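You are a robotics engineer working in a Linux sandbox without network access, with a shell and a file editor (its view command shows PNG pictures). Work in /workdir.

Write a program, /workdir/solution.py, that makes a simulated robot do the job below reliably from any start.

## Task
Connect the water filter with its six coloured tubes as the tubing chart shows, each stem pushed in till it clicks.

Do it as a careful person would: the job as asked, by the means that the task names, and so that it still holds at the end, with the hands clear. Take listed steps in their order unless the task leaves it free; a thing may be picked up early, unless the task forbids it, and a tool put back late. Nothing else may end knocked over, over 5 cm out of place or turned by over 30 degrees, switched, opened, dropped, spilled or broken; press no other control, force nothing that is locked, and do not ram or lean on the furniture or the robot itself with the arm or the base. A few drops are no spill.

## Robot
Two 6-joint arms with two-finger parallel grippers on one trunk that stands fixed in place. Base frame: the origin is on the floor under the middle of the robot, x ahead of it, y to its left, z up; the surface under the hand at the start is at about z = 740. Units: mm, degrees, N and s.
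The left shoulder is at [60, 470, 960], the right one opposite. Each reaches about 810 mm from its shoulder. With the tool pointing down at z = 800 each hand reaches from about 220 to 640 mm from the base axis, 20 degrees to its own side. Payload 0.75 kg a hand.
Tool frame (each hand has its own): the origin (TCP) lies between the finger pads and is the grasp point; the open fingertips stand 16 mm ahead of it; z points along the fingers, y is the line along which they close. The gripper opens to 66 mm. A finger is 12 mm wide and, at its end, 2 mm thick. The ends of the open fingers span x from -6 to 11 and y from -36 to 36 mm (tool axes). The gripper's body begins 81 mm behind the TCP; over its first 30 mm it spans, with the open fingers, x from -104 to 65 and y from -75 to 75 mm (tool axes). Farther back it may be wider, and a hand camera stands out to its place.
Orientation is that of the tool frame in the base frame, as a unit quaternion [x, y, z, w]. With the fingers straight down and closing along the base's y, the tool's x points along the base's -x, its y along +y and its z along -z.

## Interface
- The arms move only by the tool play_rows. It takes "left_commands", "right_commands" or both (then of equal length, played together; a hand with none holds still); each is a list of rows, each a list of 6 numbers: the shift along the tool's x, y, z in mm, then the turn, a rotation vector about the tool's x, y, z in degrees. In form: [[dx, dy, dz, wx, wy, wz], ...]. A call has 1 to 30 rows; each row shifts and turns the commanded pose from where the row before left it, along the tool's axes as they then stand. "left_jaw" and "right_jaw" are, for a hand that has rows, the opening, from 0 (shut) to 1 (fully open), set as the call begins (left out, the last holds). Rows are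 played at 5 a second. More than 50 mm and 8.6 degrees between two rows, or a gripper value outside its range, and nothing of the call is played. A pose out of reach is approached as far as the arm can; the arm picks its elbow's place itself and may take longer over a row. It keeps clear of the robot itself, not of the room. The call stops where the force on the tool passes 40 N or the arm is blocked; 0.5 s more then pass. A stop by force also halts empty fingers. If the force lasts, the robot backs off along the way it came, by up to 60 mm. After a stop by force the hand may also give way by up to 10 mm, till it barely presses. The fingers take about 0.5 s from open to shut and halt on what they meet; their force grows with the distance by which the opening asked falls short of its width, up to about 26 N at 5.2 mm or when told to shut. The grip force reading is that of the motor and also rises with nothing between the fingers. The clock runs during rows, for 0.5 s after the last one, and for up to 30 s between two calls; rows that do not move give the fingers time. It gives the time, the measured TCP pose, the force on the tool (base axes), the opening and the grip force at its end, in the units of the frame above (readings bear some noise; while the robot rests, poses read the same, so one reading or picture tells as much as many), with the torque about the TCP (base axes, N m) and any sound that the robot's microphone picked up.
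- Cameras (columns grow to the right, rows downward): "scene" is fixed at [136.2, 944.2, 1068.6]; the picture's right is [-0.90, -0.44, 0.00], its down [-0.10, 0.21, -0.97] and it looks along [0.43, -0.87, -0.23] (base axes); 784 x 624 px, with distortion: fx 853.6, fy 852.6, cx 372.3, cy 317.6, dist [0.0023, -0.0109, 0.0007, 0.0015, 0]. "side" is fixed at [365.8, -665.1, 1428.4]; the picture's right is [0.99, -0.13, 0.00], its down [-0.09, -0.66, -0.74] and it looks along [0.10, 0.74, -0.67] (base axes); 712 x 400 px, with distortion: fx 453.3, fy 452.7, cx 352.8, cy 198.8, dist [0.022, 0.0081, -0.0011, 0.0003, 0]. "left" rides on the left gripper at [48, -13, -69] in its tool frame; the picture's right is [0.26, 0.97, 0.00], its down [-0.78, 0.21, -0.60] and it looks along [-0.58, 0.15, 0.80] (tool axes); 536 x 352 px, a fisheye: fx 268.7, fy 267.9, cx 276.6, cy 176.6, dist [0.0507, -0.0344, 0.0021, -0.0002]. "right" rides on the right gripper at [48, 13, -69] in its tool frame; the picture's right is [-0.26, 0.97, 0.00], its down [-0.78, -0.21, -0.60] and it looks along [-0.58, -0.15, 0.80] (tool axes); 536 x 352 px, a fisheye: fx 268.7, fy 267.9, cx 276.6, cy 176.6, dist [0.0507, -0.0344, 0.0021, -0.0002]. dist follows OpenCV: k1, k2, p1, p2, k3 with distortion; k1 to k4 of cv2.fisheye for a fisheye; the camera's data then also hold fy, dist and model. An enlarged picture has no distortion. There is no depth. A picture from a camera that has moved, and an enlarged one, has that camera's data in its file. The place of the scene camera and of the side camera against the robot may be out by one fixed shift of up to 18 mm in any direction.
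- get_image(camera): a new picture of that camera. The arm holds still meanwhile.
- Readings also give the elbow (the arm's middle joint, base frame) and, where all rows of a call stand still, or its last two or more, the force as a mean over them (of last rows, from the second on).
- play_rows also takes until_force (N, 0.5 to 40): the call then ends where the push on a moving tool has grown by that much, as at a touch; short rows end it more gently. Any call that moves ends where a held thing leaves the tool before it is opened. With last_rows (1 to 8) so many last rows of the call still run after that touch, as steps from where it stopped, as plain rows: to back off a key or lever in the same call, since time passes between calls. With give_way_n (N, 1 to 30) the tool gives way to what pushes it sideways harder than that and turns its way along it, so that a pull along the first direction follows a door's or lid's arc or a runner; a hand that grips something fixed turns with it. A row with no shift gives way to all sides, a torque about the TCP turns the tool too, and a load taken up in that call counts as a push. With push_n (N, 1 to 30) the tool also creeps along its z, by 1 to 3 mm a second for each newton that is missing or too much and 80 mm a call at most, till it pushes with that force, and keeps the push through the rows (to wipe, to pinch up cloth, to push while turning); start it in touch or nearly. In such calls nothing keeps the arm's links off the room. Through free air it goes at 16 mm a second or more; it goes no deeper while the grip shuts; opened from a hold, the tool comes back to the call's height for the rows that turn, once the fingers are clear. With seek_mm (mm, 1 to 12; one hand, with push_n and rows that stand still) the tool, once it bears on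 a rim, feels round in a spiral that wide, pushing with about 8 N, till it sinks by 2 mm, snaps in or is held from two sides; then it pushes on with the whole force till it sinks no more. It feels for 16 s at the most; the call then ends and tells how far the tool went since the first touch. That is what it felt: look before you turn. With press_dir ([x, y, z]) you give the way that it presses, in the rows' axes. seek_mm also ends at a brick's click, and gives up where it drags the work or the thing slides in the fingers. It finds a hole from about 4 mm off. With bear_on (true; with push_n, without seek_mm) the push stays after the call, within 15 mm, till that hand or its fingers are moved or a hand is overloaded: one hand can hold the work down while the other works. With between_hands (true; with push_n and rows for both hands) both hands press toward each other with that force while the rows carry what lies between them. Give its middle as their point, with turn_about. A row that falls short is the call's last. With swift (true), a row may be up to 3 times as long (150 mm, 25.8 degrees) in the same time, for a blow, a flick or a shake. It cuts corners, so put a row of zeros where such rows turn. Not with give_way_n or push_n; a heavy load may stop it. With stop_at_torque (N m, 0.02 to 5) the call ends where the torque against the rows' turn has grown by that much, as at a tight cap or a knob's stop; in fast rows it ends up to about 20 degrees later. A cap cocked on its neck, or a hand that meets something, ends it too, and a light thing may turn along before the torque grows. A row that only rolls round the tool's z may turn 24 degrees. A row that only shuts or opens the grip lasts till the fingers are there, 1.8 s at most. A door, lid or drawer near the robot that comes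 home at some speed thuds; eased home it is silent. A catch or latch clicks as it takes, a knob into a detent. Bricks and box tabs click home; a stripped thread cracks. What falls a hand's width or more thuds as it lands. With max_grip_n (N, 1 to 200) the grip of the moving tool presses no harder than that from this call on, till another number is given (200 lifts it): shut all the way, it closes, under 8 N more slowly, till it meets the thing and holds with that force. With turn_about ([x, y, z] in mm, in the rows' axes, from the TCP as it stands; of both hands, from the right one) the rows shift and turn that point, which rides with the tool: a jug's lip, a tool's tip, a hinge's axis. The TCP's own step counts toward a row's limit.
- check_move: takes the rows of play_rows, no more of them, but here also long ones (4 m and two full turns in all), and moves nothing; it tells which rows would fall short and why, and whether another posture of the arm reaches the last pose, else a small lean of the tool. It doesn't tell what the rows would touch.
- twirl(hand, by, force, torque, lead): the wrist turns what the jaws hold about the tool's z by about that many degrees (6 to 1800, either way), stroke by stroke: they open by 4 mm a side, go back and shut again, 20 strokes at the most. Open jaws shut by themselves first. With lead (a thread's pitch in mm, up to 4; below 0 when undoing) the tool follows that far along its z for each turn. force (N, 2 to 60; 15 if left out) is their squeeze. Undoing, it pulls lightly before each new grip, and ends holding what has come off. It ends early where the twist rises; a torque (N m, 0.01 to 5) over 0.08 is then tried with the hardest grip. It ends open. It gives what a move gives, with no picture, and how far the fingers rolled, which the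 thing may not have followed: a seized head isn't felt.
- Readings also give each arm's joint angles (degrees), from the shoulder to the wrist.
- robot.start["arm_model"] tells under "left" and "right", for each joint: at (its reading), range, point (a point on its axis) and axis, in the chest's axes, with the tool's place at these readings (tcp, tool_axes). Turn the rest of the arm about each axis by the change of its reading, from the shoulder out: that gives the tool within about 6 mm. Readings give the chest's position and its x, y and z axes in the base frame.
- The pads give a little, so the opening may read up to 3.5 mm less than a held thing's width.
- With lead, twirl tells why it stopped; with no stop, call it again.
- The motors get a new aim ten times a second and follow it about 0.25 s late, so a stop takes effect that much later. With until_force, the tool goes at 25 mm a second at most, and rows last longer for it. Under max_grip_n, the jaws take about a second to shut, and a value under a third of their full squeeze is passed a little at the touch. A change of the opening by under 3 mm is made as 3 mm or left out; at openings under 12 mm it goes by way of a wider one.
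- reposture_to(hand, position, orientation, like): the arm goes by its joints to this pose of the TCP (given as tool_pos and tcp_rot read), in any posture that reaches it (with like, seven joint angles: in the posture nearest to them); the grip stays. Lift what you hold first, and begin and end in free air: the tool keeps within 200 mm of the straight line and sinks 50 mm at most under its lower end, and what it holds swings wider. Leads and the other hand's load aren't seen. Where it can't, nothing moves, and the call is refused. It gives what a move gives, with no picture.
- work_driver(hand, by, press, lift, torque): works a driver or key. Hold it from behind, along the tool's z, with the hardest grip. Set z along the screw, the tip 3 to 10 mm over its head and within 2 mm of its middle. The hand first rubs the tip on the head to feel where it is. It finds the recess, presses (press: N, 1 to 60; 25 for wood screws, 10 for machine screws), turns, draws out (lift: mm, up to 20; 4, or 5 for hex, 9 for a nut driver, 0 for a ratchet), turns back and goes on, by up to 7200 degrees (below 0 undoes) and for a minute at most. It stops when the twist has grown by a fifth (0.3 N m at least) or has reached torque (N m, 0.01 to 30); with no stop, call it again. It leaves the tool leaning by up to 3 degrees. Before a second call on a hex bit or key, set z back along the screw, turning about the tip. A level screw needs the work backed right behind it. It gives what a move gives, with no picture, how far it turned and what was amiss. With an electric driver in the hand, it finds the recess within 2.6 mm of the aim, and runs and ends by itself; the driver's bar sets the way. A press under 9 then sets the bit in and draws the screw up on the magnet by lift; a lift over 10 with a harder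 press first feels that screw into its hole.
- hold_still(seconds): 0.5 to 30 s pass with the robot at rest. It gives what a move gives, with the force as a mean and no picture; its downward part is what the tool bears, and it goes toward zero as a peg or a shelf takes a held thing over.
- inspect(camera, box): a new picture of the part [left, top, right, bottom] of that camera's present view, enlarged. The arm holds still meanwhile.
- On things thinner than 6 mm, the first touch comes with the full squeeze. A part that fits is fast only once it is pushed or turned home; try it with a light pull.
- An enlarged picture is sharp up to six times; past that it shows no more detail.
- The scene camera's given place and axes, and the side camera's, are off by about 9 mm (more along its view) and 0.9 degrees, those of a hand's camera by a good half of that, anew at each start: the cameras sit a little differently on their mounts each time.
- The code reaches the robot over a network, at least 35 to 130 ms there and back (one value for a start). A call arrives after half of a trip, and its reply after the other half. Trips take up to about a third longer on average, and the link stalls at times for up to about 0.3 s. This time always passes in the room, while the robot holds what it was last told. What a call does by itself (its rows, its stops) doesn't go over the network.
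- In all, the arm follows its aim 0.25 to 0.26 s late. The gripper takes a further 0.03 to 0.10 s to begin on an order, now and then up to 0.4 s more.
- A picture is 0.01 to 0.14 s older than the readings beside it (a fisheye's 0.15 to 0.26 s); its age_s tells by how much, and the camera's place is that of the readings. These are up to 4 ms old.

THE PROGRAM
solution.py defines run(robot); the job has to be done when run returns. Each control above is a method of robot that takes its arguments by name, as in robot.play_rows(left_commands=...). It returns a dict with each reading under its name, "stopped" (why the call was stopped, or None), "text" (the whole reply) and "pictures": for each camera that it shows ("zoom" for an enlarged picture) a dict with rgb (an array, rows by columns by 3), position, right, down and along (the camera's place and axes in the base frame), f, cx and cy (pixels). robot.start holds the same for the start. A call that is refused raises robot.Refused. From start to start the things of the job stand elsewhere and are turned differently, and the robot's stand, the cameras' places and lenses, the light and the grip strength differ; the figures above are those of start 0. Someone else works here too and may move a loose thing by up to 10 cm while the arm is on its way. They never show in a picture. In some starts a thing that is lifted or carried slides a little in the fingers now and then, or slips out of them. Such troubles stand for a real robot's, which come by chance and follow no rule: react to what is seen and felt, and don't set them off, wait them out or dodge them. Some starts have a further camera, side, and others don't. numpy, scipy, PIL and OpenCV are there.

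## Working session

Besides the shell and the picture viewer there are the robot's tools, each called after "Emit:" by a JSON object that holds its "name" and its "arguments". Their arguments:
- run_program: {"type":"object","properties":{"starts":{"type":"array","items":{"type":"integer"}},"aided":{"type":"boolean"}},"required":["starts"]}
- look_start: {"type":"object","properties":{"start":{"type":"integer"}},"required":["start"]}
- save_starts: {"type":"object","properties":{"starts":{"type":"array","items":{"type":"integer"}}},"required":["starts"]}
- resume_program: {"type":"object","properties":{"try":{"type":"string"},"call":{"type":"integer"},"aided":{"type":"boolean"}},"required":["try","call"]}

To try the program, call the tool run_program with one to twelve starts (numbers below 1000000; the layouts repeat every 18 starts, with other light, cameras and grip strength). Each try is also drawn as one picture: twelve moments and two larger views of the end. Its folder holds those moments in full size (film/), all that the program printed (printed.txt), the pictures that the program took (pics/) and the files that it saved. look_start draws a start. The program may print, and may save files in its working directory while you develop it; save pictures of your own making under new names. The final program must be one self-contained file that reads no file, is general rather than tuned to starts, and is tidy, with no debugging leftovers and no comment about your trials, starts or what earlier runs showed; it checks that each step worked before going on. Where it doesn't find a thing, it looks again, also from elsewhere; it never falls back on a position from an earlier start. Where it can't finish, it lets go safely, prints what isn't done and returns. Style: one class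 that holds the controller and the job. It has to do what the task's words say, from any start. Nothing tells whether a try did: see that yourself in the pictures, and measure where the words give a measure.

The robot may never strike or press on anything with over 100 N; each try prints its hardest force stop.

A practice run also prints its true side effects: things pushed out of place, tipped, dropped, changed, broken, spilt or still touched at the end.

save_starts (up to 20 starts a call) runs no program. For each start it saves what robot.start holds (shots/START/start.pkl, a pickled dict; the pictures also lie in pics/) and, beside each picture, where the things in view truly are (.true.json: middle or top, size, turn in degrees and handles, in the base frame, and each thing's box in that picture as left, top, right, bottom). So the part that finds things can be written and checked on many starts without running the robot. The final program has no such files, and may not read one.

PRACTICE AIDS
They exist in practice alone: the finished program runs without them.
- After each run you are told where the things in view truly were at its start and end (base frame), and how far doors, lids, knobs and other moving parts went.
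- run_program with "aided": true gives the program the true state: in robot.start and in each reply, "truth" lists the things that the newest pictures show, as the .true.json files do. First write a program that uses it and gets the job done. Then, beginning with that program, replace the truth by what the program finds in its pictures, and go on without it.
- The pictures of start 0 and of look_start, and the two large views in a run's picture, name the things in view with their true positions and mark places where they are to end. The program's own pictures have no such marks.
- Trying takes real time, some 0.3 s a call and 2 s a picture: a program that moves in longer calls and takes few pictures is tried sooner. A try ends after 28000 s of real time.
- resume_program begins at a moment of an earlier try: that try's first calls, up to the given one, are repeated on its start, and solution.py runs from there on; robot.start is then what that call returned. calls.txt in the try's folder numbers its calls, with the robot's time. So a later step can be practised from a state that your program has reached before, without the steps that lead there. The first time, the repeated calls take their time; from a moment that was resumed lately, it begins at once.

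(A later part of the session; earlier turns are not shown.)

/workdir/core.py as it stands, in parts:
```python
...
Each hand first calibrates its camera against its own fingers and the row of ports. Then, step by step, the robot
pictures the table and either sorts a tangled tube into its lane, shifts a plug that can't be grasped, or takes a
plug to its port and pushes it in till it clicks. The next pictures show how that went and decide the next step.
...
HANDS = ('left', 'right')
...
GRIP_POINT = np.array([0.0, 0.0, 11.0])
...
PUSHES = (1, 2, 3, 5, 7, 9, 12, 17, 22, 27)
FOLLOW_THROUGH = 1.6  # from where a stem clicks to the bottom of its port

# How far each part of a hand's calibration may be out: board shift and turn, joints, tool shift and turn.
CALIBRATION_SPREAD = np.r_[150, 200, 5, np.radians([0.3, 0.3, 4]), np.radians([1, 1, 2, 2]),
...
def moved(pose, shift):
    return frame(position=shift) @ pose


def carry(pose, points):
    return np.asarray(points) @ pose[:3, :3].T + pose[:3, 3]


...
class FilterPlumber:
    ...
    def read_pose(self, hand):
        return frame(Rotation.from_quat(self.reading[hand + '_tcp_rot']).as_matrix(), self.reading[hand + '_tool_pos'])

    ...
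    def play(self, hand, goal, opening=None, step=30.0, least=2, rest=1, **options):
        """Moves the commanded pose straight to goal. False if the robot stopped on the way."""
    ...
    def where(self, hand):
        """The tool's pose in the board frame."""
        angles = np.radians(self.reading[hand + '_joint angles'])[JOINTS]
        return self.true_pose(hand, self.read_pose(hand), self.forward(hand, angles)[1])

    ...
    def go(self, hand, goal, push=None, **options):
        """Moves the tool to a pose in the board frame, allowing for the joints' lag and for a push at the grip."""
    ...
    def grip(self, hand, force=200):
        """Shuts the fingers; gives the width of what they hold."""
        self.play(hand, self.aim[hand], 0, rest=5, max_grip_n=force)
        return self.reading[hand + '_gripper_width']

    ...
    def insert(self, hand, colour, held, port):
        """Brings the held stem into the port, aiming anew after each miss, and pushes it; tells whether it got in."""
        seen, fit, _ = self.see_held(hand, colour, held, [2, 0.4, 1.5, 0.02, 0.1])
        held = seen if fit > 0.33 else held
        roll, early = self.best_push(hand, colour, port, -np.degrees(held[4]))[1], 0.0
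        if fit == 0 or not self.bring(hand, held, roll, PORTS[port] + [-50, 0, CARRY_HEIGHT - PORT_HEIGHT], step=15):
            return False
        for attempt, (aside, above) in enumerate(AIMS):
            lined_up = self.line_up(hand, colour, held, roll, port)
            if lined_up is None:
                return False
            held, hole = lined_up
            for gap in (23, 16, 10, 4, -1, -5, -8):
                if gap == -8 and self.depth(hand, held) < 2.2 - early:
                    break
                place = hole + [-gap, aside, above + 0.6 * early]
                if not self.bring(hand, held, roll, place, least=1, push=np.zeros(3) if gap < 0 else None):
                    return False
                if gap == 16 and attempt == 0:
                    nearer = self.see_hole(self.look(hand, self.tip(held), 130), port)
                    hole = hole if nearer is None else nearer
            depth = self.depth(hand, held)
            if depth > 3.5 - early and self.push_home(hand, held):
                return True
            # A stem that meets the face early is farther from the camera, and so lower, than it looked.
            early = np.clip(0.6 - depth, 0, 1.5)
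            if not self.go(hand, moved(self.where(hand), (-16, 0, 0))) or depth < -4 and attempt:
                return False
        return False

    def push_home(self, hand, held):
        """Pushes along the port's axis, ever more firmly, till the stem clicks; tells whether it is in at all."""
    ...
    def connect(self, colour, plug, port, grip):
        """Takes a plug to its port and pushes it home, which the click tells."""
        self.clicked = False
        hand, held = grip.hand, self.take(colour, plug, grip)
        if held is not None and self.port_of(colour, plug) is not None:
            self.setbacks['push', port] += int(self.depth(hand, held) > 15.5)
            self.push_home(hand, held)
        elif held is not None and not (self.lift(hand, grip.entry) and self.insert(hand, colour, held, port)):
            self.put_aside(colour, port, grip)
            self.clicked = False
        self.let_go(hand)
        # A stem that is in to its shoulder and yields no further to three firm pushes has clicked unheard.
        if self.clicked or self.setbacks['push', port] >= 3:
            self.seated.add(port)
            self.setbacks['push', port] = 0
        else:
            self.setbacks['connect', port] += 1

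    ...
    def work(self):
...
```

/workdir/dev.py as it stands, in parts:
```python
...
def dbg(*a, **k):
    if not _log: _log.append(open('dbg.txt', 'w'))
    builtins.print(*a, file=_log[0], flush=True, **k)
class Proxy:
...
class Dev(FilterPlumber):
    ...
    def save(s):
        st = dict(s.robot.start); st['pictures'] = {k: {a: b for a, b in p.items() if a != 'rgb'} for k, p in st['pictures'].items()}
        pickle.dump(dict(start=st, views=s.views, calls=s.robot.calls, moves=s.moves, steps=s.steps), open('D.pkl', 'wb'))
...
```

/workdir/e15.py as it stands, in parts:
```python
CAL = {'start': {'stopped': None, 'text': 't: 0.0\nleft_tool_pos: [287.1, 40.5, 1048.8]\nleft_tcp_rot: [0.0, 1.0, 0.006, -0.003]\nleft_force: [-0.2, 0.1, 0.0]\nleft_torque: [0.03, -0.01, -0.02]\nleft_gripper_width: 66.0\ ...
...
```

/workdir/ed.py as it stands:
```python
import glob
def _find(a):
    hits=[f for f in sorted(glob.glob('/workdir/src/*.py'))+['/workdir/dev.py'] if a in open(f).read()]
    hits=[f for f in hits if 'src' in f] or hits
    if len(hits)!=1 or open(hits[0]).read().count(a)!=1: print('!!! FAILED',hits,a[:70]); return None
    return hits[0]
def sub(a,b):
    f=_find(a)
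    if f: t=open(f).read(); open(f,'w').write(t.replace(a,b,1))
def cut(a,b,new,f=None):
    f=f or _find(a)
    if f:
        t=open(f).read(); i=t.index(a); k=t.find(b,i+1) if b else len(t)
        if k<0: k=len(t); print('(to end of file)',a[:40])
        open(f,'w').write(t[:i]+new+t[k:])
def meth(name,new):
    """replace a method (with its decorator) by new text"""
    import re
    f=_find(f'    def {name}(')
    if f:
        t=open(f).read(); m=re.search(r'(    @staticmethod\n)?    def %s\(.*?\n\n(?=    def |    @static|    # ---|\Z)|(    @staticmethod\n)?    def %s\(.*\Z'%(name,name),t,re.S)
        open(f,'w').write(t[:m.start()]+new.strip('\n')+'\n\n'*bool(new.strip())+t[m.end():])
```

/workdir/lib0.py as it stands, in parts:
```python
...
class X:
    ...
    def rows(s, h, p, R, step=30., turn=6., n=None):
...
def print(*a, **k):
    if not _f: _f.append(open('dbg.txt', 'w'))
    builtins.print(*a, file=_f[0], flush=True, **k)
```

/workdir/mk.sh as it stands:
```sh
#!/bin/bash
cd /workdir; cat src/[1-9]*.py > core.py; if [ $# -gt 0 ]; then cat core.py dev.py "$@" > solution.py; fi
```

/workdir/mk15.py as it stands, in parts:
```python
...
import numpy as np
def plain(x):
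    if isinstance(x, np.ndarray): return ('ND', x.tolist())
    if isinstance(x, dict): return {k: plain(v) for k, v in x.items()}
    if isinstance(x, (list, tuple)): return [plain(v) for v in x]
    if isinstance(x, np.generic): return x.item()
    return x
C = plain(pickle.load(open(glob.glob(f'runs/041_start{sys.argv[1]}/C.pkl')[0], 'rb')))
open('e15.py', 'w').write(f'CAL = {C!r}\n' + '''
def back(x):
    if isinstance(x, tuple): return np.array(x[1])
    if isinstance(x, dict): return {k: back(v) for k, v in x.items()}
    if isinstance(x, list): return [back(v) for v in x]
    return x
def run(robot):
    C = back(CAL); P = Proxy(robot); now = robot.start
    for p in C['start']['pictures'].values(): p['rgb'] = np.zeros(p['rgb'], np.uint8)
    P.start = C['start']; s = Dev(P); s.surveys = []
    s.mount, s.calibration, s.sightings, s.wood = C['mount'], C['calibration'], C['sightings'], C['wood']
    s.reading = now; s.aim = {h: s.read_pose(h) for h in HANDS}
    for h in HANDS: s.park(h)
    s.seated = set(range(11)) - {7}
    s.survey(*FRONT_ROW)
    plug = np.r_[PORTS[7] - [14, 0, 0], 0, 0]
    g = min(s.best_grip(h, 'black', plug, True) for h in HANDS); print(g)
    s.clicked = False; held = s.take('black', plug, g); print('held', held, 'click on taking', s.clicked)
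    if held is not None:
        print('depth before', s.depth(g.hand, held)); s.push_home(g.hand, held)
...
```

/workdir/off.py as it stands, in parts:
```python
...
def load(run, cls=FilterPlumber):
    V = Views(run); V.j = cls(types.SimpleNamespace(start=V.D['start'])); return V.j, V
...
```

```bash
cd /workdir && python3 sum.py runs/045_* | cut -c1-300; awk '/CONNECT white port 2/{p=1} p{print} /RESULT white 2 True/{exit}' runs/045_start64/dbg.txt | cut -c1-150 | tail -32; python3 - <<'E'
import pickle
D=pickle.load(open('/workdir/runs/045_start64/D.pkl','rb'))
last=None
for i,(n,k,r) in enumerate(D['calls']):
    x=[t['centre'] for t in r.get('truth') or [] if t['name']=='white stem plug' and abs(t['centre'][1]-235)<2 and t['centre'][0]>458]
    if x and (x!=last or 'snap' in r['text']): print(i+1,n,x,'snap' in r['text'],r['left_force'],r['left_gripper_width'],r['stopped'] and 'STOP'); last=x
E
```

```text
045_start1010 0:mblu-300 1:mred150 2:mgre-165S 3:mgre-180 4:YEL10x2 5:BLA7x2 6:BLA8 7:BLU9 8:BLU6 9:GRE5 10:GRE4 11:WHI3S 12:WHI2 13:RED1 14:RED0 15:-
045_start1011 0:mred135 1:mwhi0 2:mgre-120 3:mblu-285 4:YEL10 5:BLA7 6:BLA8 7:BLU9S 8:BLU6 9:GRE5S 10:GRE4S 11:WHI3 12:WHI2 13:RED1S 14:RED0S 15:-
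045_start48 0:mblu-270 1:mwhi45 2:mred150 3:mgre-105S 4:mblu-270 5:mgre-150 6:YEL10S 7:BLA7S 8:BLA8x3 9:sblu9 10:BLU9 11:BLU6 12:GRE5 13:GRE4S 14:WHI3S 15:WHI2 16:RED1 17:RED0x2 18:-
045_start64 0:mred135 1:mblu-270 2:mgre-150 3:mgre-150 4:YEL10 5:BLA7x3 6:BLA8 7:blu9x7(enter) 8:BLU9 9:BLU6x2 10:GRE5x3S 11:GRE4 12:WHI3S 13:WHI2S 14:RED1 15:RED0S 16:-
045_start66 0:mblu-270 1:mwhi45 2:mred150(w-)S 3:mred150 4:mgre-150 5:YEL10x2S 6:BLA7 7:BLA8S 8:sblu9 9:BLU9 10:BLU6S 11:GRE5 12:GRE4 13:WHI3S 14:WHI2S 15:RED1 16:RED0 17:-
045_start70 0:mred135 1:mgre-150 2:mbla-465 3:YEL10S 4:BLA7 5:BLA8 6:BLU9 7:BLU6 8:GRE5S 9:GRE4 10:WHI3 11:WHI2 12:RED1 13:RED0 14:-
CONNECT white port 2 cost 0 at -85 -76 9 45 -4 grip 1 left 18 0 -2 26 0
  v229 take white -83.0 -76.1 4.6 45.2 -2.4 fit 0.53
  v230 take white -81.5 -74.4 3.2 45.2 -5.1 fit 0.39
  grip 14.4 call 952
  v231 held white 0.1 0.7 -11.8 -0.5 -13.7 fit 0.39 tip -27.3 0.4 18.4 w 14.4
  v232 held white -1.0 0.4 -10.7 -0.7 -12.2 fit 0.32 tip -26.3 0.0 16.7 w 14.4
    hole 0.0 0.1 0.0
    hole 0.0 -0.3 0.3
     gap 4 tip -3.6 0.2 0.4 F -10 6 2
     gap -1 tip 1.2 0.3 0.6 F -10 6 2
     gap -5 tip 4.6 0.2 -0.8 F -10 5 1
     gap -8 tip 6.0 -0.1 -0.7 F -12 7 2
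      push 1 tip 6.3 0.1 -0.8 grip 0.3 0.3 0.0 F -14 7 3 
      push 2 tip 7.0 0.1 -0.9 grip 1.1 0.3 0.0 F -14 7 2 
      push 3 tip 7.5 0.2 -0.9 grip 1.6 0.2 0.0 F -13 6 2 
      push 5 tip 9.1 0.2 -0.8 grip 3.1 0.4 0.1 F -13 5 0 
      push 7 tip 11.1 0.1 -0.9 grip 5.1 0.2 -0.1 F -14 4 0 
      push 9 tip 13.0 0.1 -0.8 grip 7.1 0.1 0.1 F -18 5 1 
      push 12 tip 13.7 -0.0 -0.9 grip 7.8 0.1 0.0 F -26 7 -0 
      push 17 tip 16.0 0.1 -0.8 grip 10.0 0.2 0.1 F -28 7 -2 
   STOP 976 stopped in row 3 (left hand): the force on the tool passed its limit at 40 N (the readings are from after the stop); the commanded pose is
      push 22 tip 16.1 0.1 -0.8 grip 10.1 0.4 0.1 F -39 11 -3 CLICK
RESULT white 2 True call 981
971 play_rows [[459.0, 235.0, 786.0]] False [-12.7, 5.2, 0.2] 14.4 None
972 play_rows [[461.0, 235.0, 785.0]] False [-13.5, 4.7, 0.7] 14.4 None
973 play_rows [[462.0, 235.0, 785.0]] False [-15.4, 2.1, 3.0] 14.4 None
974 play_rows [[463.0, 235.0, 785.0]] False [-23.6, 6.1, 0.5] 14.4 None
975 play_rows [[465.0, 235.0, 785.0]] False [-27.9, 7.8, -2.1] 14.4 None
976 play_rows [[465.0, 235.0, 785.0]] True [-0.5, -0.5, 4.6] 14.2 STOP
1030 play_rows [[465.0, 235.0, 785.0]] True [-29.3, 7.4, 1.6] 13.7 None
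1086 play_rows [[465.0, 235.0, 785.0]] True [-0.6, 0.6, 2.2] 13.7 STOP
```

```bash
cd /workdir && cat > a_gain.py <<'E'
import pickle, glob, re, sys, numpy as np, collections
OFF=np.array([0,85,135,205,255,325,375,425,505,590,640]); rows=[]
for d in sorted(sum((glob.glob(g) for g in sys.argv[1:]),[])):
    D=pickle.load(open(d+'/D.pkl','rb')); fin={}
    for n,k,r in D['calls'][-40:]:
        for t in r.get('truth') or []:
            if 'stem plug' in t['name']: fin[round(t['centre'][1]/5)*5]=t['centre'][0]
    y0=max(fin)
    for s in open(d+'/dbg.txt').read().split('STEP ')[1:]:
        m=re.search(r'RESULT \w+ (\d+) True',s); P=re.findall(r'push (\d+) tip (\S+) \S+ \S+ grip (\S+) .*?(CLICK)?$',s,re.M)
        if not m or not P or int(m[1])==10: continue
        y=y0-OFF[int(m[1])]
        if y not in fin: continue
        gain=float(P[-1][2])-(float(P[-2][2]) if len(P)>1 else 0)
        H=re.findall(r'held \w+ (\S+) \S+ \S+ \S+ (\S+) fit',s)
        room=28+float(H[-1][0])+30*np.tan(np.radians(-float(H[-1][1])))-34.5 if H else np.nan
        rows.append((gain,(17-fin[y]+25)%50-25,room,P[-1][3],d[5:],m[1]))
rows.sort()
for r in rows[:22]: print(f'{r[0]:.1f} gap {r[1]} room {r[2]:.1f}',*r[3:])
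print('gap2'); [print(f'{r[0]:.1f} gap {r[1]} room {r[2]:.1f}',*r[3:]) for r in rows if r[1]>=2]
print('lowroom'); [print(f'{r[0]:.1f} gap {r[1]} room {r[2]:.1f}',*r[3:]) for r in rows if r[2]<1]
print(len(rows))
E
python3 a_gain.py 'runs/03[5-7]_*' 'runs/045_*'
```

```text
0.1 gap 2.0 room -1.0 CLICK 045_start64 2
0.1 gap 2.0 room nan CLICK 036_start64 0
0.7 gap 1.0 room nan CLICK 036_start64 1
0.8 gap 1.0 room 4.9 CLICK 037_start65 9
1.1 gap 1.0 room nan CLICK 035_start49 8
1.2 gap 0.0 room 4.0 CLICK 036_start65 8
1.2 gap 1.0 room 2.3 CLICK 045_start1011 5
1.3 gap 1.0 room -1.6 CLICK 035_start56 6
1.4 gap 0.0 room 3.1 CLICK 037_start74 5
1.4 gap 0.0 room 4.6 CLICK 036_start69 5
1.4 gap 0.0 room 4.8 CLICK 045_start64 4
1.4 gap 0.0 room 4.9 CLICK 035_start43 5
1.4 gap 0.0 room 5.3 CLICK 035_start43 0
1.4 gap 0.0 room 6.7 CLICK 036_start68 3
1.5 gap 0.0 room 4.3 CLICK 036_start61 5
1.5 gap 0.0 room 5.0 CLICK 036_start62 7
1.5 gap 0.0 room 5.5 CLICK 036_start69 3
1.6 gap -3.0 room 3.9 CLICK 036_start67 0
1.6 gap 0.0 room 5.9 CLICK 045_start48 8
1.6 gap 0.0 room 7.2 CLICK 037_start76 7
1.6 gap 1.0 room 4.7 CLICK 035_start43 9
1.7 gap 0.0 room 2.1 CLICK 036_start66 4
gap2
0.1 gap 2.0 room -1.0 CLICK 045_start64 2
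0.1 gap 2.0 room nan CLICK 036_start64 0
1.9 gap 8.0 room 4.2 CLICK 035_start48 0
2.0 gap 3.0 room 4.7 CLICK 037_start70 0
2.7 gap 2.0 room 5.1 CLICK 037_start66 7
lowroom
0.1 gap 2.0 room -1.0 CLICK 045_start64 2
1.3 gap 1.0 room -1.6 CLICK 035_start56 6
2.0 gap 0.0 room 0.1 CLICK 037_start66 9
2.3 gap 0.0 room 0.6 CLICK 036_start62 6
3.4 gap 1.0 room -1.8 CLICK 036_start63 1
4.2 gap 0.0 room 0.1 CLICK 045_start64 7
311
```

```bash
cd /workdir && cat > e_.py <<'E'
from ed import *
meth('push_home', '''    def push_home(self, hand, held, port):
        """Pushes along the port's axis, ever more firmly, till the stem clicks; tells whether it is in at all."""
        start, trim = self.where(hand), np.zeros(3)
        line = place = carry(start, GRIP_POINT)
        for force in PUSHES:
            goal = moved(start, [place[0] - line[0] + 2, 0, 0] + trim)
            if self.go(hand, goal, push=np.array([force, 0, 0]), step=50, least=1, rest=2) and self.clicked:
                self.play(hand, moved(self.aim[hand], (FOLLOW_THROUGH, 0, 0)), least=1, rest=2)
            before, place, depth = place, carry(self.where(hand), GRIP_POINT), self.depth(hand, held)
            if self.clicked and place[0] - before[0] < 0.9:
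                # The stem didn't spring in, as where the fingers meet the block: it needs one push with a new grip.
                self.clicked, self.setbacks['push', port] = False, FIRM_PUSHES - 1
                break
            if self.clicked or depth > 20:
                break
            if force >= 7 and depth < 7.5 or force >= 12 and depth < 8.5:
                return False
            trim = np.clip(trim + 0.5 * (line - place) * [0, 1, 1], -3, 3)
        return True
''')
sub("self.push_home(hand, held):", "self.push_home(hand, held, port):")
sub("            self.push_home(hand, held)\n", "            self.push_home(hand, held, port)\n")
sub("""        # A stem that is in to its shoulder and yields no further to three firm pushes has clicked unheard.
        if self.clicked or self.setbacks['push', port] >= 3:""", """        if self.clicked or self.setbacks['push', port] >= FIRM_PUSHES:""")
sub("FOLLOW_THROUGH = 1.6  # from where a stem clicks to the bottom of its port\n",
    "FOLLOW_THROUGH = 1.6  # from where a stem clicks to the bottom of its port\nFIRM_PUSHES = 3  # after so many, a stem that is in to its shoulder counts as home even if no click was heard\n")
E
python3 e_.py && ./mk.sh && diff core_ctx10.py core.py; awk 'length>120' core.py | wc -l
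# test: jump into the state just after the weak click (start 64) with that try's own calibration
cat > mk17.py <<'E'
import pickle, numpy as np
src=open('mk15.py').read()
exec(src[src.index('def plain'):src.index('C = plain')])
D=pickle.load(open('runs/045_start64/D.pkl','rb'))
st=dict(D['start']); st.pop('truth',None)
for k,p in st['pictures'].items(): p['rgb']=[352,536,3]
last={v['hand']:v for v in D['views'] if v['n']<=981}
print({h:v['n'] for h,v in last.items()}, [ (k,p['cx'],p['cy']) for k,p in st['pictures'].items()])
C=plain(dict(start=st,mount={h:v['mount'] for h,v in last.items()},calibration={h:v['cal'] for h,v in last.items()},wood={h:v['wood'] for h,v in last.items()}))
open('e17.py','w').write(f'CAL = {C!r}\n'+'''
def back(x):
    if isinstance(x, tuple): return np.array(x[1])
    if isinstance(x, dict): return {k: back(v) for k, v in x.items()}
    if isinstance(x, list): return [back(v) for v in x]
    return x
class Exp(Dev):
    def get_bearings(s, h): return True
    def sight_ports(s, *a): return 0
def run(robot):
    C = back(CAL); P = Proxy(robot); now = robot.start
    for h in HANDS: C['start']['pictures'][h]['rgb'] = robot.get_image(camera=h)['pictures'][h]['rgb']
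    P.start = C['start']; s = Exp(P); s.surveys = []
    s.mount, s.calibration, s.wood = C['mount'], C['calibration'], C['wood']
    s.reading = now; s.aim = {h: s.read_pose(h) for h in HANDS}
    s.seated = set(range(3, 11)); s.setbacks['push', 2] = 2; s.setbacks['connect', 2] = 1
    s.work(); s.save(); print('seated', len(s.seated))
''')
E
python3 mk17.py && ./mk.sh e17.py; sed -n 979,983p runs/045_start64/calls.txt
```

```text
64a65,66
> FOLLOW_THROUGH = 1.6  # from where a stem clicks to the bottom of its port
> FIRM_PUSHES = 3  # after so many, a stem that is in to its shoulder counts as home even if no click was heard
1275c1277
<             if depth > 3.5 - early and self.push_home(hand, held):
---
>             if depth > 3.5 - early and self.push_home(hand, held, port):
1283c1285
<     def push_home(self, hand, held):
---
>     def push_home(self, hand, held, port):
1289,1290c1291,1297
<             self.go(hand, goal, push=np.array([force, 0, 0]), step=50, least=1, rest=2)
<             place, depth = carry(self.where(hand), GRIP_POINT), self.depth(hand, held)
---
>             if self.go(hand, goal, push=np.array([force, 0, 0]), step=50, least=1, rest=2) and self.clicked:
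>                 self.play(hand, moved(self.aim[hand], (FOLLOW_THROUGH, 0, 0)), least=1, rest=2)
>             before, place, depth = place, carry(self.where(hand), GRIP_POINT), self.depth(hand, held)
>             if self.clicked and place[0] - before[0] < 0.9:
>                 # The stem didn't spring in, as where the fingers meet the block: it needs one push with a new grip.
>                 self.clicked, self.setbacks['push', port] = False, FIRM_PUSHES - 1
>                 break
1314c1321
<             self.push_home(hand, held)
---
>             self.push_home(hand, held, port)
1319,1320c1326
<         # A stem that is in to its shoulder and yields no further to three firm pushes has clicked unheard.
<         if self.clicked or self.setbacks['push', port] >= 3:
---
>         if self.clicked or self.setbacks['push', port] >= FIRM_PUSHES:
0
{'left': 962, 'right': 941} [('scene', 372.3, 317.6), ('right', 276.6, 176.6), ('left', 276.6, 176.6), ('side', 352.8, 198.8)]
979 1305.9 s play_rows
980 1307.3 s play_rows
981 1308.1 s reposture_to
982 1310.9 s play_rows
983 1311.0 s inspect
```

Emit:
{"name": "resume_program", "arguments": {"try": "045_start64", "call": 981, "aided": true}}

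```text
start 64: the program ran to its end; ended at 1626 s after 237 calls; force stops 5, the hardest at 40 N; side effects: none; picture: runs/046_start64/film.png
truly, at the start (base frame, mm): red tube middle [262.0, 223.0, 744.0]; red stem plug middle [361.0, 255.0, 747.0], turned -91.0 degrees; red stem plug middle [359.0, 187.0, 747.0], turned -91.0 degrees; white tube middle [307.0, 391.0, 744.0]; white stem plug middle [404.0, 427.0, 747.0], turned -89.0 degrees; white stem plug middle [406.0, 359.0, 747.0], turned -89.0 degrees; green tube middle [252.0, -12.0, 744.0]; green stem plug middle [338.0, 46.0, 747.0], turned -75.0 degrees; green stem plug middle [355.0, -19.0, 747.0], turned -75.0 degrees; blue tube middle [307.0, 33.0, 745.0]; blue stem plug middle [422.0, 65.0, 747.0], turned -91.0 degrees; blue stem plug middle [419.0, -3.0, 747.0], turned -90.0 degrees; black tube middle [322.0, -202.0, 744.0]; black stem plug middle [403.0, -137.0, 747.0], turned -70.0 degrees; black stem plug middle [426.0, -201.0, 747.0], turned -70.0 degrees; yellow tube middle [320.0, -354.0, 752.0]
truly, at the end (base frame, mm): red tube middle [370.0, 326.0, 774.0]; red stem plug middle [467.0, 370.0, 785.0], turned -89.0 degrees; red stem plug middle [467.0, 285.0, 785.0], turned -90.0 degrees; white tube middle [370.0, 200.0, 773.0]; white stem plug middle [467.0, 235.0, 785.0], turned -90.0 degrees; white stem plug middle [467.0, 165.0, 785.0], turned -90.0 degrees; green tube middle [370.0, 78.0, 773.0]; green stem plug middle [467.0, 115.0, 785.0], turned -89.0 degrees; green stem plug middle [467.0, 45.0, 785.0], turned -90.0 degrees; blue tube middle [366.0, -113.0, 769.0]; blue stem plug middle [467.0, -5.0, 785.0], turned -89.0 degrees; blue stem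 plug middle [467.0, -220.0, 785.0], turned -91.0 degrees; black tube middle [370.0, -91.0, 772.0]; black stem plug middle [467.0, -55.0, 785.0], turned -90.0 degrees; black stem plug middle [467.0, -135.0, 785.0], turned -90.0 degrees; yellow tube middle [370.0, -314.0, 766.0]
seated 11
```

```bash
cd /workdir && python3 sum.py runs/046_start64; sed -n 1,20p runs/046_start64/dbg.txt | cut -c1-110; ./mk.sh && cp core.py solution.py && cp core.py core_final.py && cp -r src src_ctx10b && python3 -c "import ast;ast.parse(open('solution.py').read())" && awk 'length>120' solution.py | wc -l && grep -c "truth\|dbg\|pickle\|open(" solution.py
```

```text
046_start64 0:whi2(push)S 1:whi2(nofit) 2:WHI2S 3:RED1 4:RED0 5:-
STEP 0 views 0-6 call 17 t 1328 cpu 6 seated [3, 4, 5, 6, 7, 8, 9, 10]
CONNECT white port 2 cost 0 at -13 -134 45 -0 -1 grip 1 left 18 0 -2 26 0
  v7 take white -13.0 -134.6 44.8 -0.3 -2.2 fit 0.44
  v8 take white -12.7 -134.7 44.6 0.1 -3.3 fit 0.37
  grip 14.2 call 28
      push 1 tip 15.3 -0.0 -2.1 grip 0.1 -0.0 -0.1 F -14 6 5 
      push 2 tip 15.5 -0.1 -2.3 grip 0.3 -0.1 -0.2 F -18 8 5 
      push 3 tip 16.0 -0.2 -2.3 grip 0.8 -0.2 -0.2 F -13 5 6 
      push 5 tip 16.8 -0.4 -2.1 grip 1.6 -0.3 -0.0 F -20 8 4 
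      push 7 tip 16.9 -0.3 -2.2 grip 1.7 -0.3 -0.1 F -18 5 6 
      push 9 tip 17.0 -0.4 -2.2 grip 1.8 -0.3 -0.1 F -27 9 4 
      push 12 tip 17.2 -0.1 -2.2 grip 1.9 -0.2 -0.1 F -30 9 4 
      push 17 tip 18.9 0.1 -1.8 grip 3.7 0.2 0.2 F -36 11 1 
   STOP 37 stopped in row 3 (left hand): the force on the tool passed its limit at 40 N (the readings are from
      push 22 tip 20.1 -0.2 -1.8 grip 4.9 0.1 0.3 F -39 10 0 
RESULT white 2 False call 42
STEP 1 views 9-15 call 57 t 1382 cpu 5 seated [3, 4, 5, 6, 7, 8, 9, 10]
CONNECT white port 2 cost 0 at -11 -133 45 -0 -0 grip 1 left 18 0 -2 26 0
  v16 take white -11.4 -134.4 44.5 0.2 -2.1 fit 0.44
  v17 take white -11.0 -134.6 44.3 0.6 -2.5 fit 0.28
0
0
```

Emit:
{"name": "run_program", "arguments": {"starts": [36000,36001,36002,36003,36004,36005,36006,36007,36008], "aided": false}}

```text
start 36000: the program ran to its end; ended at 1360 s after 1003 calls; force stops 5, the hardest at 40 N; side effects: none; picture: runs/047_start36000/film.png
truly, at the start (base frame, mm): red tube middle [316.0, 342.0, 746.0]; red stem plug middle [403.0, 299.0, 748.0], turned -134.0 degrees; red stem plug middle [390.0, 277.0, 748.0], turned -114.0 degrees; white tube middle [353.0, 393.0, 744.0]; white stem plug middle [423.0, 472.0, 747.0], turned -61.0 degrees; white stem plug middle [457.0, 405.0, 747.0], turned -64.0 degrees; green tube middle [376.0, 125.0, 744.0]; green stem plug middle [475.0, 93.0, 747.0], turned -127.0 degrees; green stem plug middle [434.0, 39.0, 747.0], turned -127.0 degrees; blue tube middle [318.0, 249.0, 744.0]; blue stem plug middle [436.0, 248.0, 747.0], turned -107.0 degrees; blue stem plug middle [416.0, 183.0, 747.0], turned -107.0 degrees; black tube middle [372.0, -50.0, 744.0]; black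 stem plug middle [467.0, -10.0, 747.0], turned -86.0 degrees; black stem plug middle [472.0, -78.0, 747.0], turned -86.0 degrees; yellow tube middle [370.0, -295.0, 752.0]
truly, at the end (base frame, mm): red tube middle [420.0, 377.0, 774.0]; red stem plug middle [517.0, 420.0, 785.0], turned -90.0 degrees; red stem plug middle [517.0, 335.0, 785.0], turned -90.0 degrees; white tube middle [420.0, 249.0, 772.0]; white stem plug middle [517.0, 285.0, 785.0], turned -90.0 degrees; white stem plug middle [517.0, 215.0, 785.0], turned -90.0 degrees; green tube middle [420.0, 129.0, 774.0]; green stem plug middle [517.0, 165.0, 785.0], turned -89.0 degrees; green stem plug middle [517.0, 95.0, 785.0], turned -90.0 degrees; blue tube middle [415.0, -64.0, 771.0]; blue stem plug middle [517.0, 45.0, 785.0], turned -89.0 degrees; blue stem plug middle [517.0, -170.0, 785.0], turned -91.0 degrees; black tube middle [420.0, -39.0, 771.0]; black stem plug middle [515.0, -5.0, 785.0], turned -89.0 degrees; black stem plug middle [517.0, -85.0, 785.0], turned -90.0 degrees; yellow tube middle [419.0, -265.0, 766.0]

start 36001: the program ran to its end; ended at 1409 s after 1036 calls; force stops 12, the hardest at 41 N; side effects: none; picture: runs/047_start36001/film.png
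truly, at the start (base frame, mm): red tube middle [429.0, 262.0, 744.0]; red stem plug middle [529.0, 289.0, 747.0], turned -94.0 degrees; red stem plug middle [524.0, 221.0, 747.0], turned -94.0 degrees; white tube middle [420.0, 362.0, 744.0]; white stem plug middle [513.0, 407.0, 747.0], turned -84.0 degrees; white stem plug middle [521.0, 340.0, 747.0], turned -83.0 degrees; green tube middle [396.0, 55.0, 744.0]; green stem plug middle [499.0, 44.0, 747.0], turned -116.0 degrees; green stem plug middle [469.0, -19.0, 747.0], turned -117.0 degrees; blue tube middle [386.0, 85.0, 748.0]; blue stem plug middle [447.0, 184.0, 747.0], turned -50.0 degrees; blue stem plug middle [487.0, 145.0, 748.0], turned -43.0 degrees; black tube middle [328.0, -101.0, 744.0]; black stem plug middle [432.0, -109.0, 747.0], turned -113.0 degrees; black stem plug middle [405.0, -171.0, 747.0], turned -113.0 degrees; yellow tube middle [416.0, -357.0, 752.0]
truly, at the end (base frame, mm): red tube middle [470.0, 326.0, 774.0]; red stem plug middle [567.0, 370.0, 785.0], turned -90.0 degrees; red stem plug middle [567.0, 285.0, 785.0], turned -90.0 degrees; white tube middle [470.0, 199.0, 774.0]; white stem plug middle [567.0, 235.0, 785.0], turned -90.0 degrees; white stem plug middle [567.0, 165.0, 785.0], turned -90.0 degrees; green tube middle [470.0, 77.0, 774.0]; green stem plug middle [567.0, 115.0, 785.0], turned -90.0 degrees; green stem plug middle [567.0, 45.0, 785.0], turned -90.0 degrees; blue tube middle [465.0, -113.0, 769.0]; blue stem plug middle [566.0, -5.0, 785.0], turned -88.0 degrees; blue stem plug middle [566.0, -220.0, 785.0], turned -91.0 degrees; black tube middle [470.0, -89.0, 771.0]; black stem plug middle [567.0, -55.0, 785.0], turned -90.0 degrees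; black stem plug middle [567.0, -135.0, 785.0], turned -90.0 degrees; yellow tube middle [469.0, -315.0, 767.0]

start 36002: the program ran to its end; ended at 1481 s after 1082 calls; force stops 14, the hardest at 40 N; side effects: none; picture: runs/047_start36002/film.png
truly, at the start (base frame, mm): red tube middle [347.0, 108.0, 744.0]; red stem plug middle [406.0, 190.0, 747.0], turned -54.0 degrees; red stem plug middle [433.0, 156.0, 747.0], turned -43.0 degrees; white tube middle [267.0, 308.0, 744.0]; white stem plug middle [371.0, 302.0, 747.0], turned -113.0 degrees; white stem plug middle [345.0, 239.0, 747.0], turned -113.0 degrees; green tube middle [323.0, -217.0, 746.0]; green stem plug middle [411.0, -164.0, 748.0], turned -78.0 degrees; green stem plug middle [427.0, -229.0, 748.0], turned -78.0 degrees; blue tube middle [328.0, -51.0, 746.0]; blue stem plug middle [410.0, 15.0, 752.0], turned 143.0 degrees; blue stem plug middle [429.0, -2.0, 750.0], turned 105.0 degrees; black tube middle [387.0, -162.0, 744.0]; black stem plug middle [484.0, -125.0, 747.0], turned -88.0 degrees; black stem plug middle [486.0, -193.0, 747.0], turned -88.0 degrees; yellow tube middle [372.0, -437.0, 752.0]
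truly, at the end (base frame, mm): red tube middle [420.0, 226.0, 774.0]; red stem plug middle [517.0, 270.0, 785.0], turned -90.0 degrees; red stem plug middle [517.0, 185.0, 785.0], turned -90.0 degrees; white tube middle [420.0, 98.0, 774.0]; white stem plug middle [517.0, 135.0, 785.0], turned -90.0 degrees; white stem plug middle [517.0, 65.0, 785.0], turned -90.0 degrees; green tube middle [420.0, -22.0, 774.0]; green stem plug middle [517.0, 15.0, 785.0], turned -92.0 degrees; green stem plug middle [517.0, -55.0, 785.0], turned -90.0 degrees; blue tube middle [414.0, -213.0, 777.0]; blue stem plug middle [515.0, -320.0, 785.0], turned 89.0 degrees; blue stem plug middle [517.0, -105.0, 785.0], turned 90.0 degrees; black tube middle [419.0, -196.0, 772.0]; black stem plug middle [516.0, -155.0, 785.0], turned -90.0 degrees; black stem plug middle [517.0, -235.0, 785.0], turned -90.0 degrees; yellow tube middle [419.0, -413.0, 766.0]

start 36003: the program ran to its end; ended at 1253 s after 916 calls; force stops 10, the hardest at 40 N; side effects: none; picture: runs/047_start36003/film.png
truly, at the start (base frame, mm): red tube middle [405.0, 309.0, 754.0]; red stem plug middle [503.0, 295.0, 747.0], turned -115.0 degrees; red stem plug middle [475.0, 233.0, 747.0], turned -115.0 degrees; white tube middle [339.0, 310.0, 744.0]; white stem plug middle [413.0, 384.0, 747.0], turned -64.0 degrees; white stem plug middle [442.0, 323.0, 747.0], turned -64.0 degrees; green tube middle [393.0, 19.0, 744.0]; green stem plug middle [496.0, 23.0, 747.0], turned -107.0 degrees; green stem plug middle [478.0, -38.0, 747.0], turned -105.0 degrees; blue tube middle [343.0, 117.0, 746.0]; blue stem plug middle [425.0, 186.0, 750.0], turned 141.0 degrees; blue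 stem plug middle [447.0, 150.0, 747.0], turned 100.0 degrees; black tube middle [355.0, -135.0, 744.0]; black stem plug middle [458.0, -120.0, 747.0], turned -102.0 degrees; black stem plug middle [445.0, -187.0, 747.0], turned -101.0 degrees; yellow tube middle [435.0, -350.0, 752.0]
truly, at the end (base frame, mm): red tube middle [471.0, 334.0, 782.0]; red stem plug middle [567.0, 370.0, 785.0], turned -90.0 degrees; red stem plug middle [567.0, 285.0, 785.0], turned -90.0 degrees; white tube middle [470.0, 199.0, 774.0]; white stem plug middle [567.0, 235.0, 785.0], turned -89.0 degrees; white stem plug middle [567.0, 165.0, 785.0], turned -90.0 degrees; green tube middle [470.0, 76.0, 775.0]; green stem plug middle [567.0, 115.0, 785.0], turned -90.0 degrees; green stem plug middle [567.0, 45.0, 785.0], turned -90.0 degrees; blue tube middle [465.0, -115.0, 774.0]; blue stem plug middle [566.0, -220.0, 785.0], turned 89.0 degrees; blue stem plug middle [567.0, -5.0, 785.0], turned 91.0 degrees; black tube middle [470.0, -89.0, 774.0]; black stem plug middle [567.0, -55.0, 785.0], turned -90.0 degrees; black stem plug middle [567.0, -135.0, 785.0], turned -90.0 degrees; yellow tube middle [470.0, -310.0, 765.0]

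start 36004: the program ran to its end; ended at 1374 s after 993 calls; force stops 3, the hardest at 40 N; side effects: none; picture: runs/047_start36004/film.png
truly, at the start (base frame, mm): red tube middle [369.0, 299.0, 744.0]; red stem plug middle [474.0, 284.0, 747.0], turned -122.0 degrees; red stem plug middle [438.0, 226.0, 747.0], turned -122.0 degrees; white tube middle [304.0, 388.0, 744.0]; white stem plug middle [405.0, 413.0, 747.0], turned -96.0 degrees; white stem plug middle [398.0, 345.0, 747.0], turned -96.0 degrees; green tube middle [374.0, 55.0, 744.0]; green stem plug middle [478.0, 40.0, 747.0], turned -119.0 degrees; green stem plug middle [445.0, -19.0, 747.0], turned -119.0 degrees; blue tube middle [277.0, 139.0, 744.0]; blue stem plug middle [389.0, 176.0, 747.0], turned -89.0 degrees; blue stem plug middle [391.0, 108.0, 747.0], turned -89.0 degrees; black tube middle [334.0, -210.0, 744.0]; black stem plug middle [404.0, -134.0, 747.0], turned -62.0 degrees; black stem plug middle [436.0, -194.0, 747.0], turned -62.0 degrees; yellow tube middle [381.0, -329.0, 752.0]
truly, at the end (base frame, mm): red tube middle [420.0, 320.0, 774.0]; red stem plug middle [517.0, 370.0, 785.0], turned -89.0 degrees; red stem plug middle [517.0, 285.0, 785.0], turned -90.0 degrees; white tube middle [420.0, 199.0, 773.0]; white stem plug middle [517.0, 235.0, 785.0], turned -89.0 degrees; white stem plug middle [517.0, 165.0, 785.0], turned -90.0 degrees; green tube middle [420.0, 75.0, 775.0]; green stem plug middle [517.0, 115.0, 785.0], turned -90.0 degrees; green stem plug middle [517.0, 45.0, 785.0], turned -90.0 degrees; blue tube middle [415.0, -111.0, 769.0]; blue stem plug middle [517.0, -5.0, 785.0], turned -88.0 degrees; blue stem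 plug middle [517.0, -220.0, 785.0], turned -91.0 degrees; black tube middle [420.0, -94.0, 774.0]; black stem plug middle [517.0, -55.0, 785.0], turned -89.0 degrees; black stem plug middle [517.0, -135.0, 785.0], turned -90.0 degrees; yellow tube middle [420.0, -313.0, 766.0]

start 36005: the program ran to its end; ended at 1541 s after 1086 calls; force stops 6, the hardest at 40 N; side effects: none; picture: runs/047_start36005/film.png
truly, at the start (base frame, mm): red tube middle [331.0, 371.0, 744.0]; red stem plug middle [431.0, 345.0, 747.0], turned -124.0 degrees; red stem plug middle [393.0, 288.0, 747.0], turned -124.0 degrees; white tube middle [248.0, 399.0, 745.0]; white stem plug middle [352.0, 435.0, 747.0], turned -89.0 degrees; white stem plug middle [339.0, 345.0, 748.0], turned -100.0 degrees; green tube middle [421.0, 85.0, 744.0]; green stem plug middle [524.0, 98.0, 747.0], turned -102.0 degrees; green stem plug middle [511.0, 31.0, 747.0], turned -102.0 degrees; blue tube middle [379.0, 123.0, 746.0]; blue stem plug middle [462.0, 203.0, 748.0], turned -60.0 degrees; blue stem plug middle [474.0, 179.0, 748.0], turned -45.0 degrees; black tube middle [314.0, 4.0, 744.0]; black stem plug middle [413.0, 20.0, 747.0], turned -100.0 degrees; black stem plug middle [410.0, -28.0, 747.0], turned -91.0 degrees; yellow tube middle [439.0, -278.0, 752.0]
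truly, at the end (base frame, mm): red tube middle [470.0, 377.0, 773.0]; red stem plug middle [567.0, 420.0, 785.0], turned -90.0 degrees; red stem plug middle [567.0, 335.0, 785.0], turned -90.0 degrees; white tube middle [470.0, 249.0, 772.0]; white stem plug middle [567.0, 285.0, 785.0], turned -90.0 degrees; white stem plug middle [567.0, 215.0, 785.0], turned -90.0 degrees; green tube middle [470.0, 127.0, 774.0]; green stem plug middle [567.0, 165.0, 785.0], turned -89.0 degrees; green stem plug middle [567.0, 95.0, 785.0], turned -90.0 degrees; blue tube middle [466.0, -63.0, 768.0]; blue stem plug middle [567.0, 45.0, 785.0], turned -90.0 degrees; blue stem plug middle [567.0, -170.0, 785.0], turned -90.0 degrees; black tube middle [470.0, -43.0, 773.0]; black stem plug middle [567.0, -5.0, 785.0], turned -89.0 degrees; black stem plug middle [567.0, -85.0, 785.0], turned -90.0 degrees; yellow tube middle [470.0, -260.0, 765.0]

start 36006: the program ran to its end; ended at 4164 s after 2947 calls; force stops 8, the hardest at 40 N; side effects: none; picture: runs/047_start36006/film.png
truly, at the start (base frame, mm): red tube middle [305.0, 160.0, 744.0]; red stem plug middle [398.0, 205.0, 747.0], turned -84.0 degrees; red stem plug middle [406.0, 137.0, 747.0], turned -84.0 degrees; white tube middle [273.0, 341.0, 744.0]; white stem plug middle [357.0, 402.0, 747.0], turned -74.0 degrees; white stem plug middle [376.0, 337.0, 747.0], turned -73.0 degrees; green tube middle [362.0, -37.0, 747.0]; green stem plug middle [467.0, -45.0, 748.0], turned -114.0 degrees; green stem plug middle [435.0, -113.0, 748.0], turned -118.0 degrees; blue tube middle [392.0, 13.0, 744.0]; blue stem plug middle [459.0, 120.0, 747.0], turned -49.0 degrees; blue stem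 plug middle [517.0, 22.0, 747.0], turned -69.0 degrees; black tube middle [394.0, -191.0, 744.0]; black stem plug middle [477.0, -129.0, 747.0], turned -72.0 degrees; black stem plug middle [498.0, -194.0, 747.0], turned -72.0 degrees; yellow tube middle [422.0, -344.0, 752.0]
truly, at the end (base frame, mm): red tube middle [451.0, 316.0, 757.0]; red stem plug middle [504.0, 421.0, 748.0], turned -48.0 degrees; red stem plug middle [567.0, 285.0, 785.0], turned -90.0 degrees; white tube middle [370.0, 224.0, 744.0]; white stem plug middle [478.0, 234.0, 747.0], turned -103.0 degrees; white stem plug middle [448.0, 157.0, 747.0], turned -109.0 degrees; green tube middle [470.0, 76.0, 775.0]; green stem plug middle [567.0, 115.0, 785.0], turned -90.0 degrees; green stem plug middle [567.0, 45.0, 785.0], turned -90.0 degrees; blue tube middle [466.0, -114.0, 769.0]; blue stem plug middle [567.0, -5.0, 785.0], turned -89.0 degrees; blue stem plug middle [567.0, -220.0, 785.0], turned -91.0 degrees; black tube middle [470.0, -88.0, 770.0]; black stem plug middle [567.0, -55.0, 785.0], turned -89.0 degrees; black stem plug middle [566.0, -135.0, 785.0], turned -90.0 degrees; yellow tube middle [469.0, -314.0, 766.0]
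Not done: the white tube is not home in the sediment out port.
Not done: the white tube is not home in the carbon in port.
Not done: the red tube is not home in the supply out port.

start 36007: the program ran to its end; ended at 1472 s after 1055 calls; force stops 7, the hardest at 40 N; side effects: none; picture: runs/047_start36007/film.png
truly, at the start (base frame, mm): red tube middle [395.0, 296.0, 748.0]; red stem plug middle [495.0, 291.0, 747.0], turned -113.0 degrees; red stem plug middle [481.0, 245.0, 748.0], turned -102.0 degrees; white tube middle [313.0, 371.0, 745.0]; white stem plug middle [415.0, 422.0, 747.0], turned -83.0 degrees; white stem plug middle [401.0, 299.0, 749.0], turned -110.0 degrees; green tube middle [362.0, 53.0, 744.0]; green stem plug middle [464.0, 78.0, 747.0], turned -96.0 degrees; green stem plug middle [456.0, 10.0, 747.0], turned -95.0 degrees; blue tube middle [403.0, 268.0, 744.0]; blue stem plug middle [523.0, 245.0, 747.0], turned -116.0 degrees; blue stem plug middle [482.0, 184.0, 747.0], turned -118.0 degrees; black tube middle [269.0, 7.0, 746.0]; black stem plug middle [352.0, 75.0, 748.0], turned -72.0 degrees; black stem plug middle [376.0, -21.0, 747.0], turned -86.0 degrees; yellow tube middle [428.0, -276.0, 752.0]
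truly, at the end (base frame, mm): red tube middle [470.0, 377.0, 773.0]; red stem plug middle [567.0, 420.0, 785.0], turned -89.0 degrees; red stem plug middle [567.0, 335.0, 785.0], turned -90.0 degrees; white tube middle [470.0, 249.0, 773.0]; white stem plug middle [567.0, 285.0, 785.0], turned -90.0 degrees; white stem plug middle [567.0, 215.0, 785.0], turned -90.0 degrees; green tube middle [470.0, 127.0, 774.0]; green stem plug middle [567.0, 165.0, 785.0], turned -90.0 degrees; green stem plug middle [567.0, 95.0, 785.0], turned -90.0 degrees; blue tube middle [466.0, -65.0, 770.0]; blue stem plug middle [567.0, 45.0, 785.0], turned -90.0 degrees; blue stem plug middle [567.0, -170.0, 785.0], turned -91.0 degrees; black tube middle [471.0, -38.0, 770.0]; black stem plug middle [567.0, -5.0, 785.0], turned -90.0 degrees; black stem plug middle [567.0, -85.0, 785.0], turned -90.0 degrees; yellow tube middle [470.0, -263.0, 765.0]

start 36008: the program ran to its end; ended at 1391 s after 998 calls; force stops 3, the hardest at 40 N; side effects: none; picture: runs/047_start36008/film.png
truly, at the start (base frame, mm): red tube middle [369.0, 202.0, 744.0]; red stem plug middle [464.0, 243.0, 747.0], turned -86.0 degrees; red stem plug middle [469.0, 175.0, 747.0], turned -86.0 degrees; white tube middle [283.0, 335.0, 744.0]; white stem plug middle [386.0, 351.0, 747.0], turned -100.0 degrees; white stem plug middle [374.0, 284.0, 747.0], turned -100.0 degrees; green tube middle [288.0, -37.0, 744.0]; green stem plug middle [392.0, -48.0, 747.0], turned -115.0 degrees; green stem plug middle [362.0, -109.0, 747.0], turned -115.0 degrees; blue tube middle [339.0, -12.0, 747.0]; blue stem plug middle [433.0, 48.0, 747.0], turned -65.0 degrees; blue stem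 plug middle [462.0, -14.0, 747.0], turned -66.0 degrees; black tube middle [324.0, -179.0, 744.0]; black stem plug middle [425.0, -156.0, 747.0], turned -96.0 degrees; black stem plug middle [417.0, -224.0, 747.0], turned -96.0 degrees; yellow tube middle [376.0, -393.0, 752.0]
truly, at the end (base frame, mm): red tube middle [420.0, 276.0, 774.0]; red stem plug middle [517.0, 320.0, 785.0], turned -89.0 degrees; red stem plug middle [517.0, 235.0, 785.0], turned -90.0 degrees; white tube middle [420.0, 149.0, 773.0]; white stem plug middle [517.0, 185.0, 785.0], turned -90.0 degrees; white stem plug middle [517.0, 115.0, 785.0], turned -90.0 degrees; green tube middle [420.0, 28.0, 774.0]; green stem plug middle [517.0, 65.0, 785.0], turned -90.0 degrees; green stem plug middle [517.0, -5.0, 785.0], turned -90.0 degrees; blue tube middle [417.0, -157.0, 770.0]; blue stem plug middle [517.0, -55.0, 785.0], turned -89.0 degrees; blue stem plug middle [517.0, -270.0, 785.0], turned -90.0 degrees; black tube middle [421.0, -137.0, 771.0]; black stem plug middle [517.0, -105.0, 785.0], turned -90.0 degrees; black stem plug middle [517.0, -185.0, 785.0], turned -91.0 degrees; yellow tube middle [419.0, -363.0, 765.0]
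```

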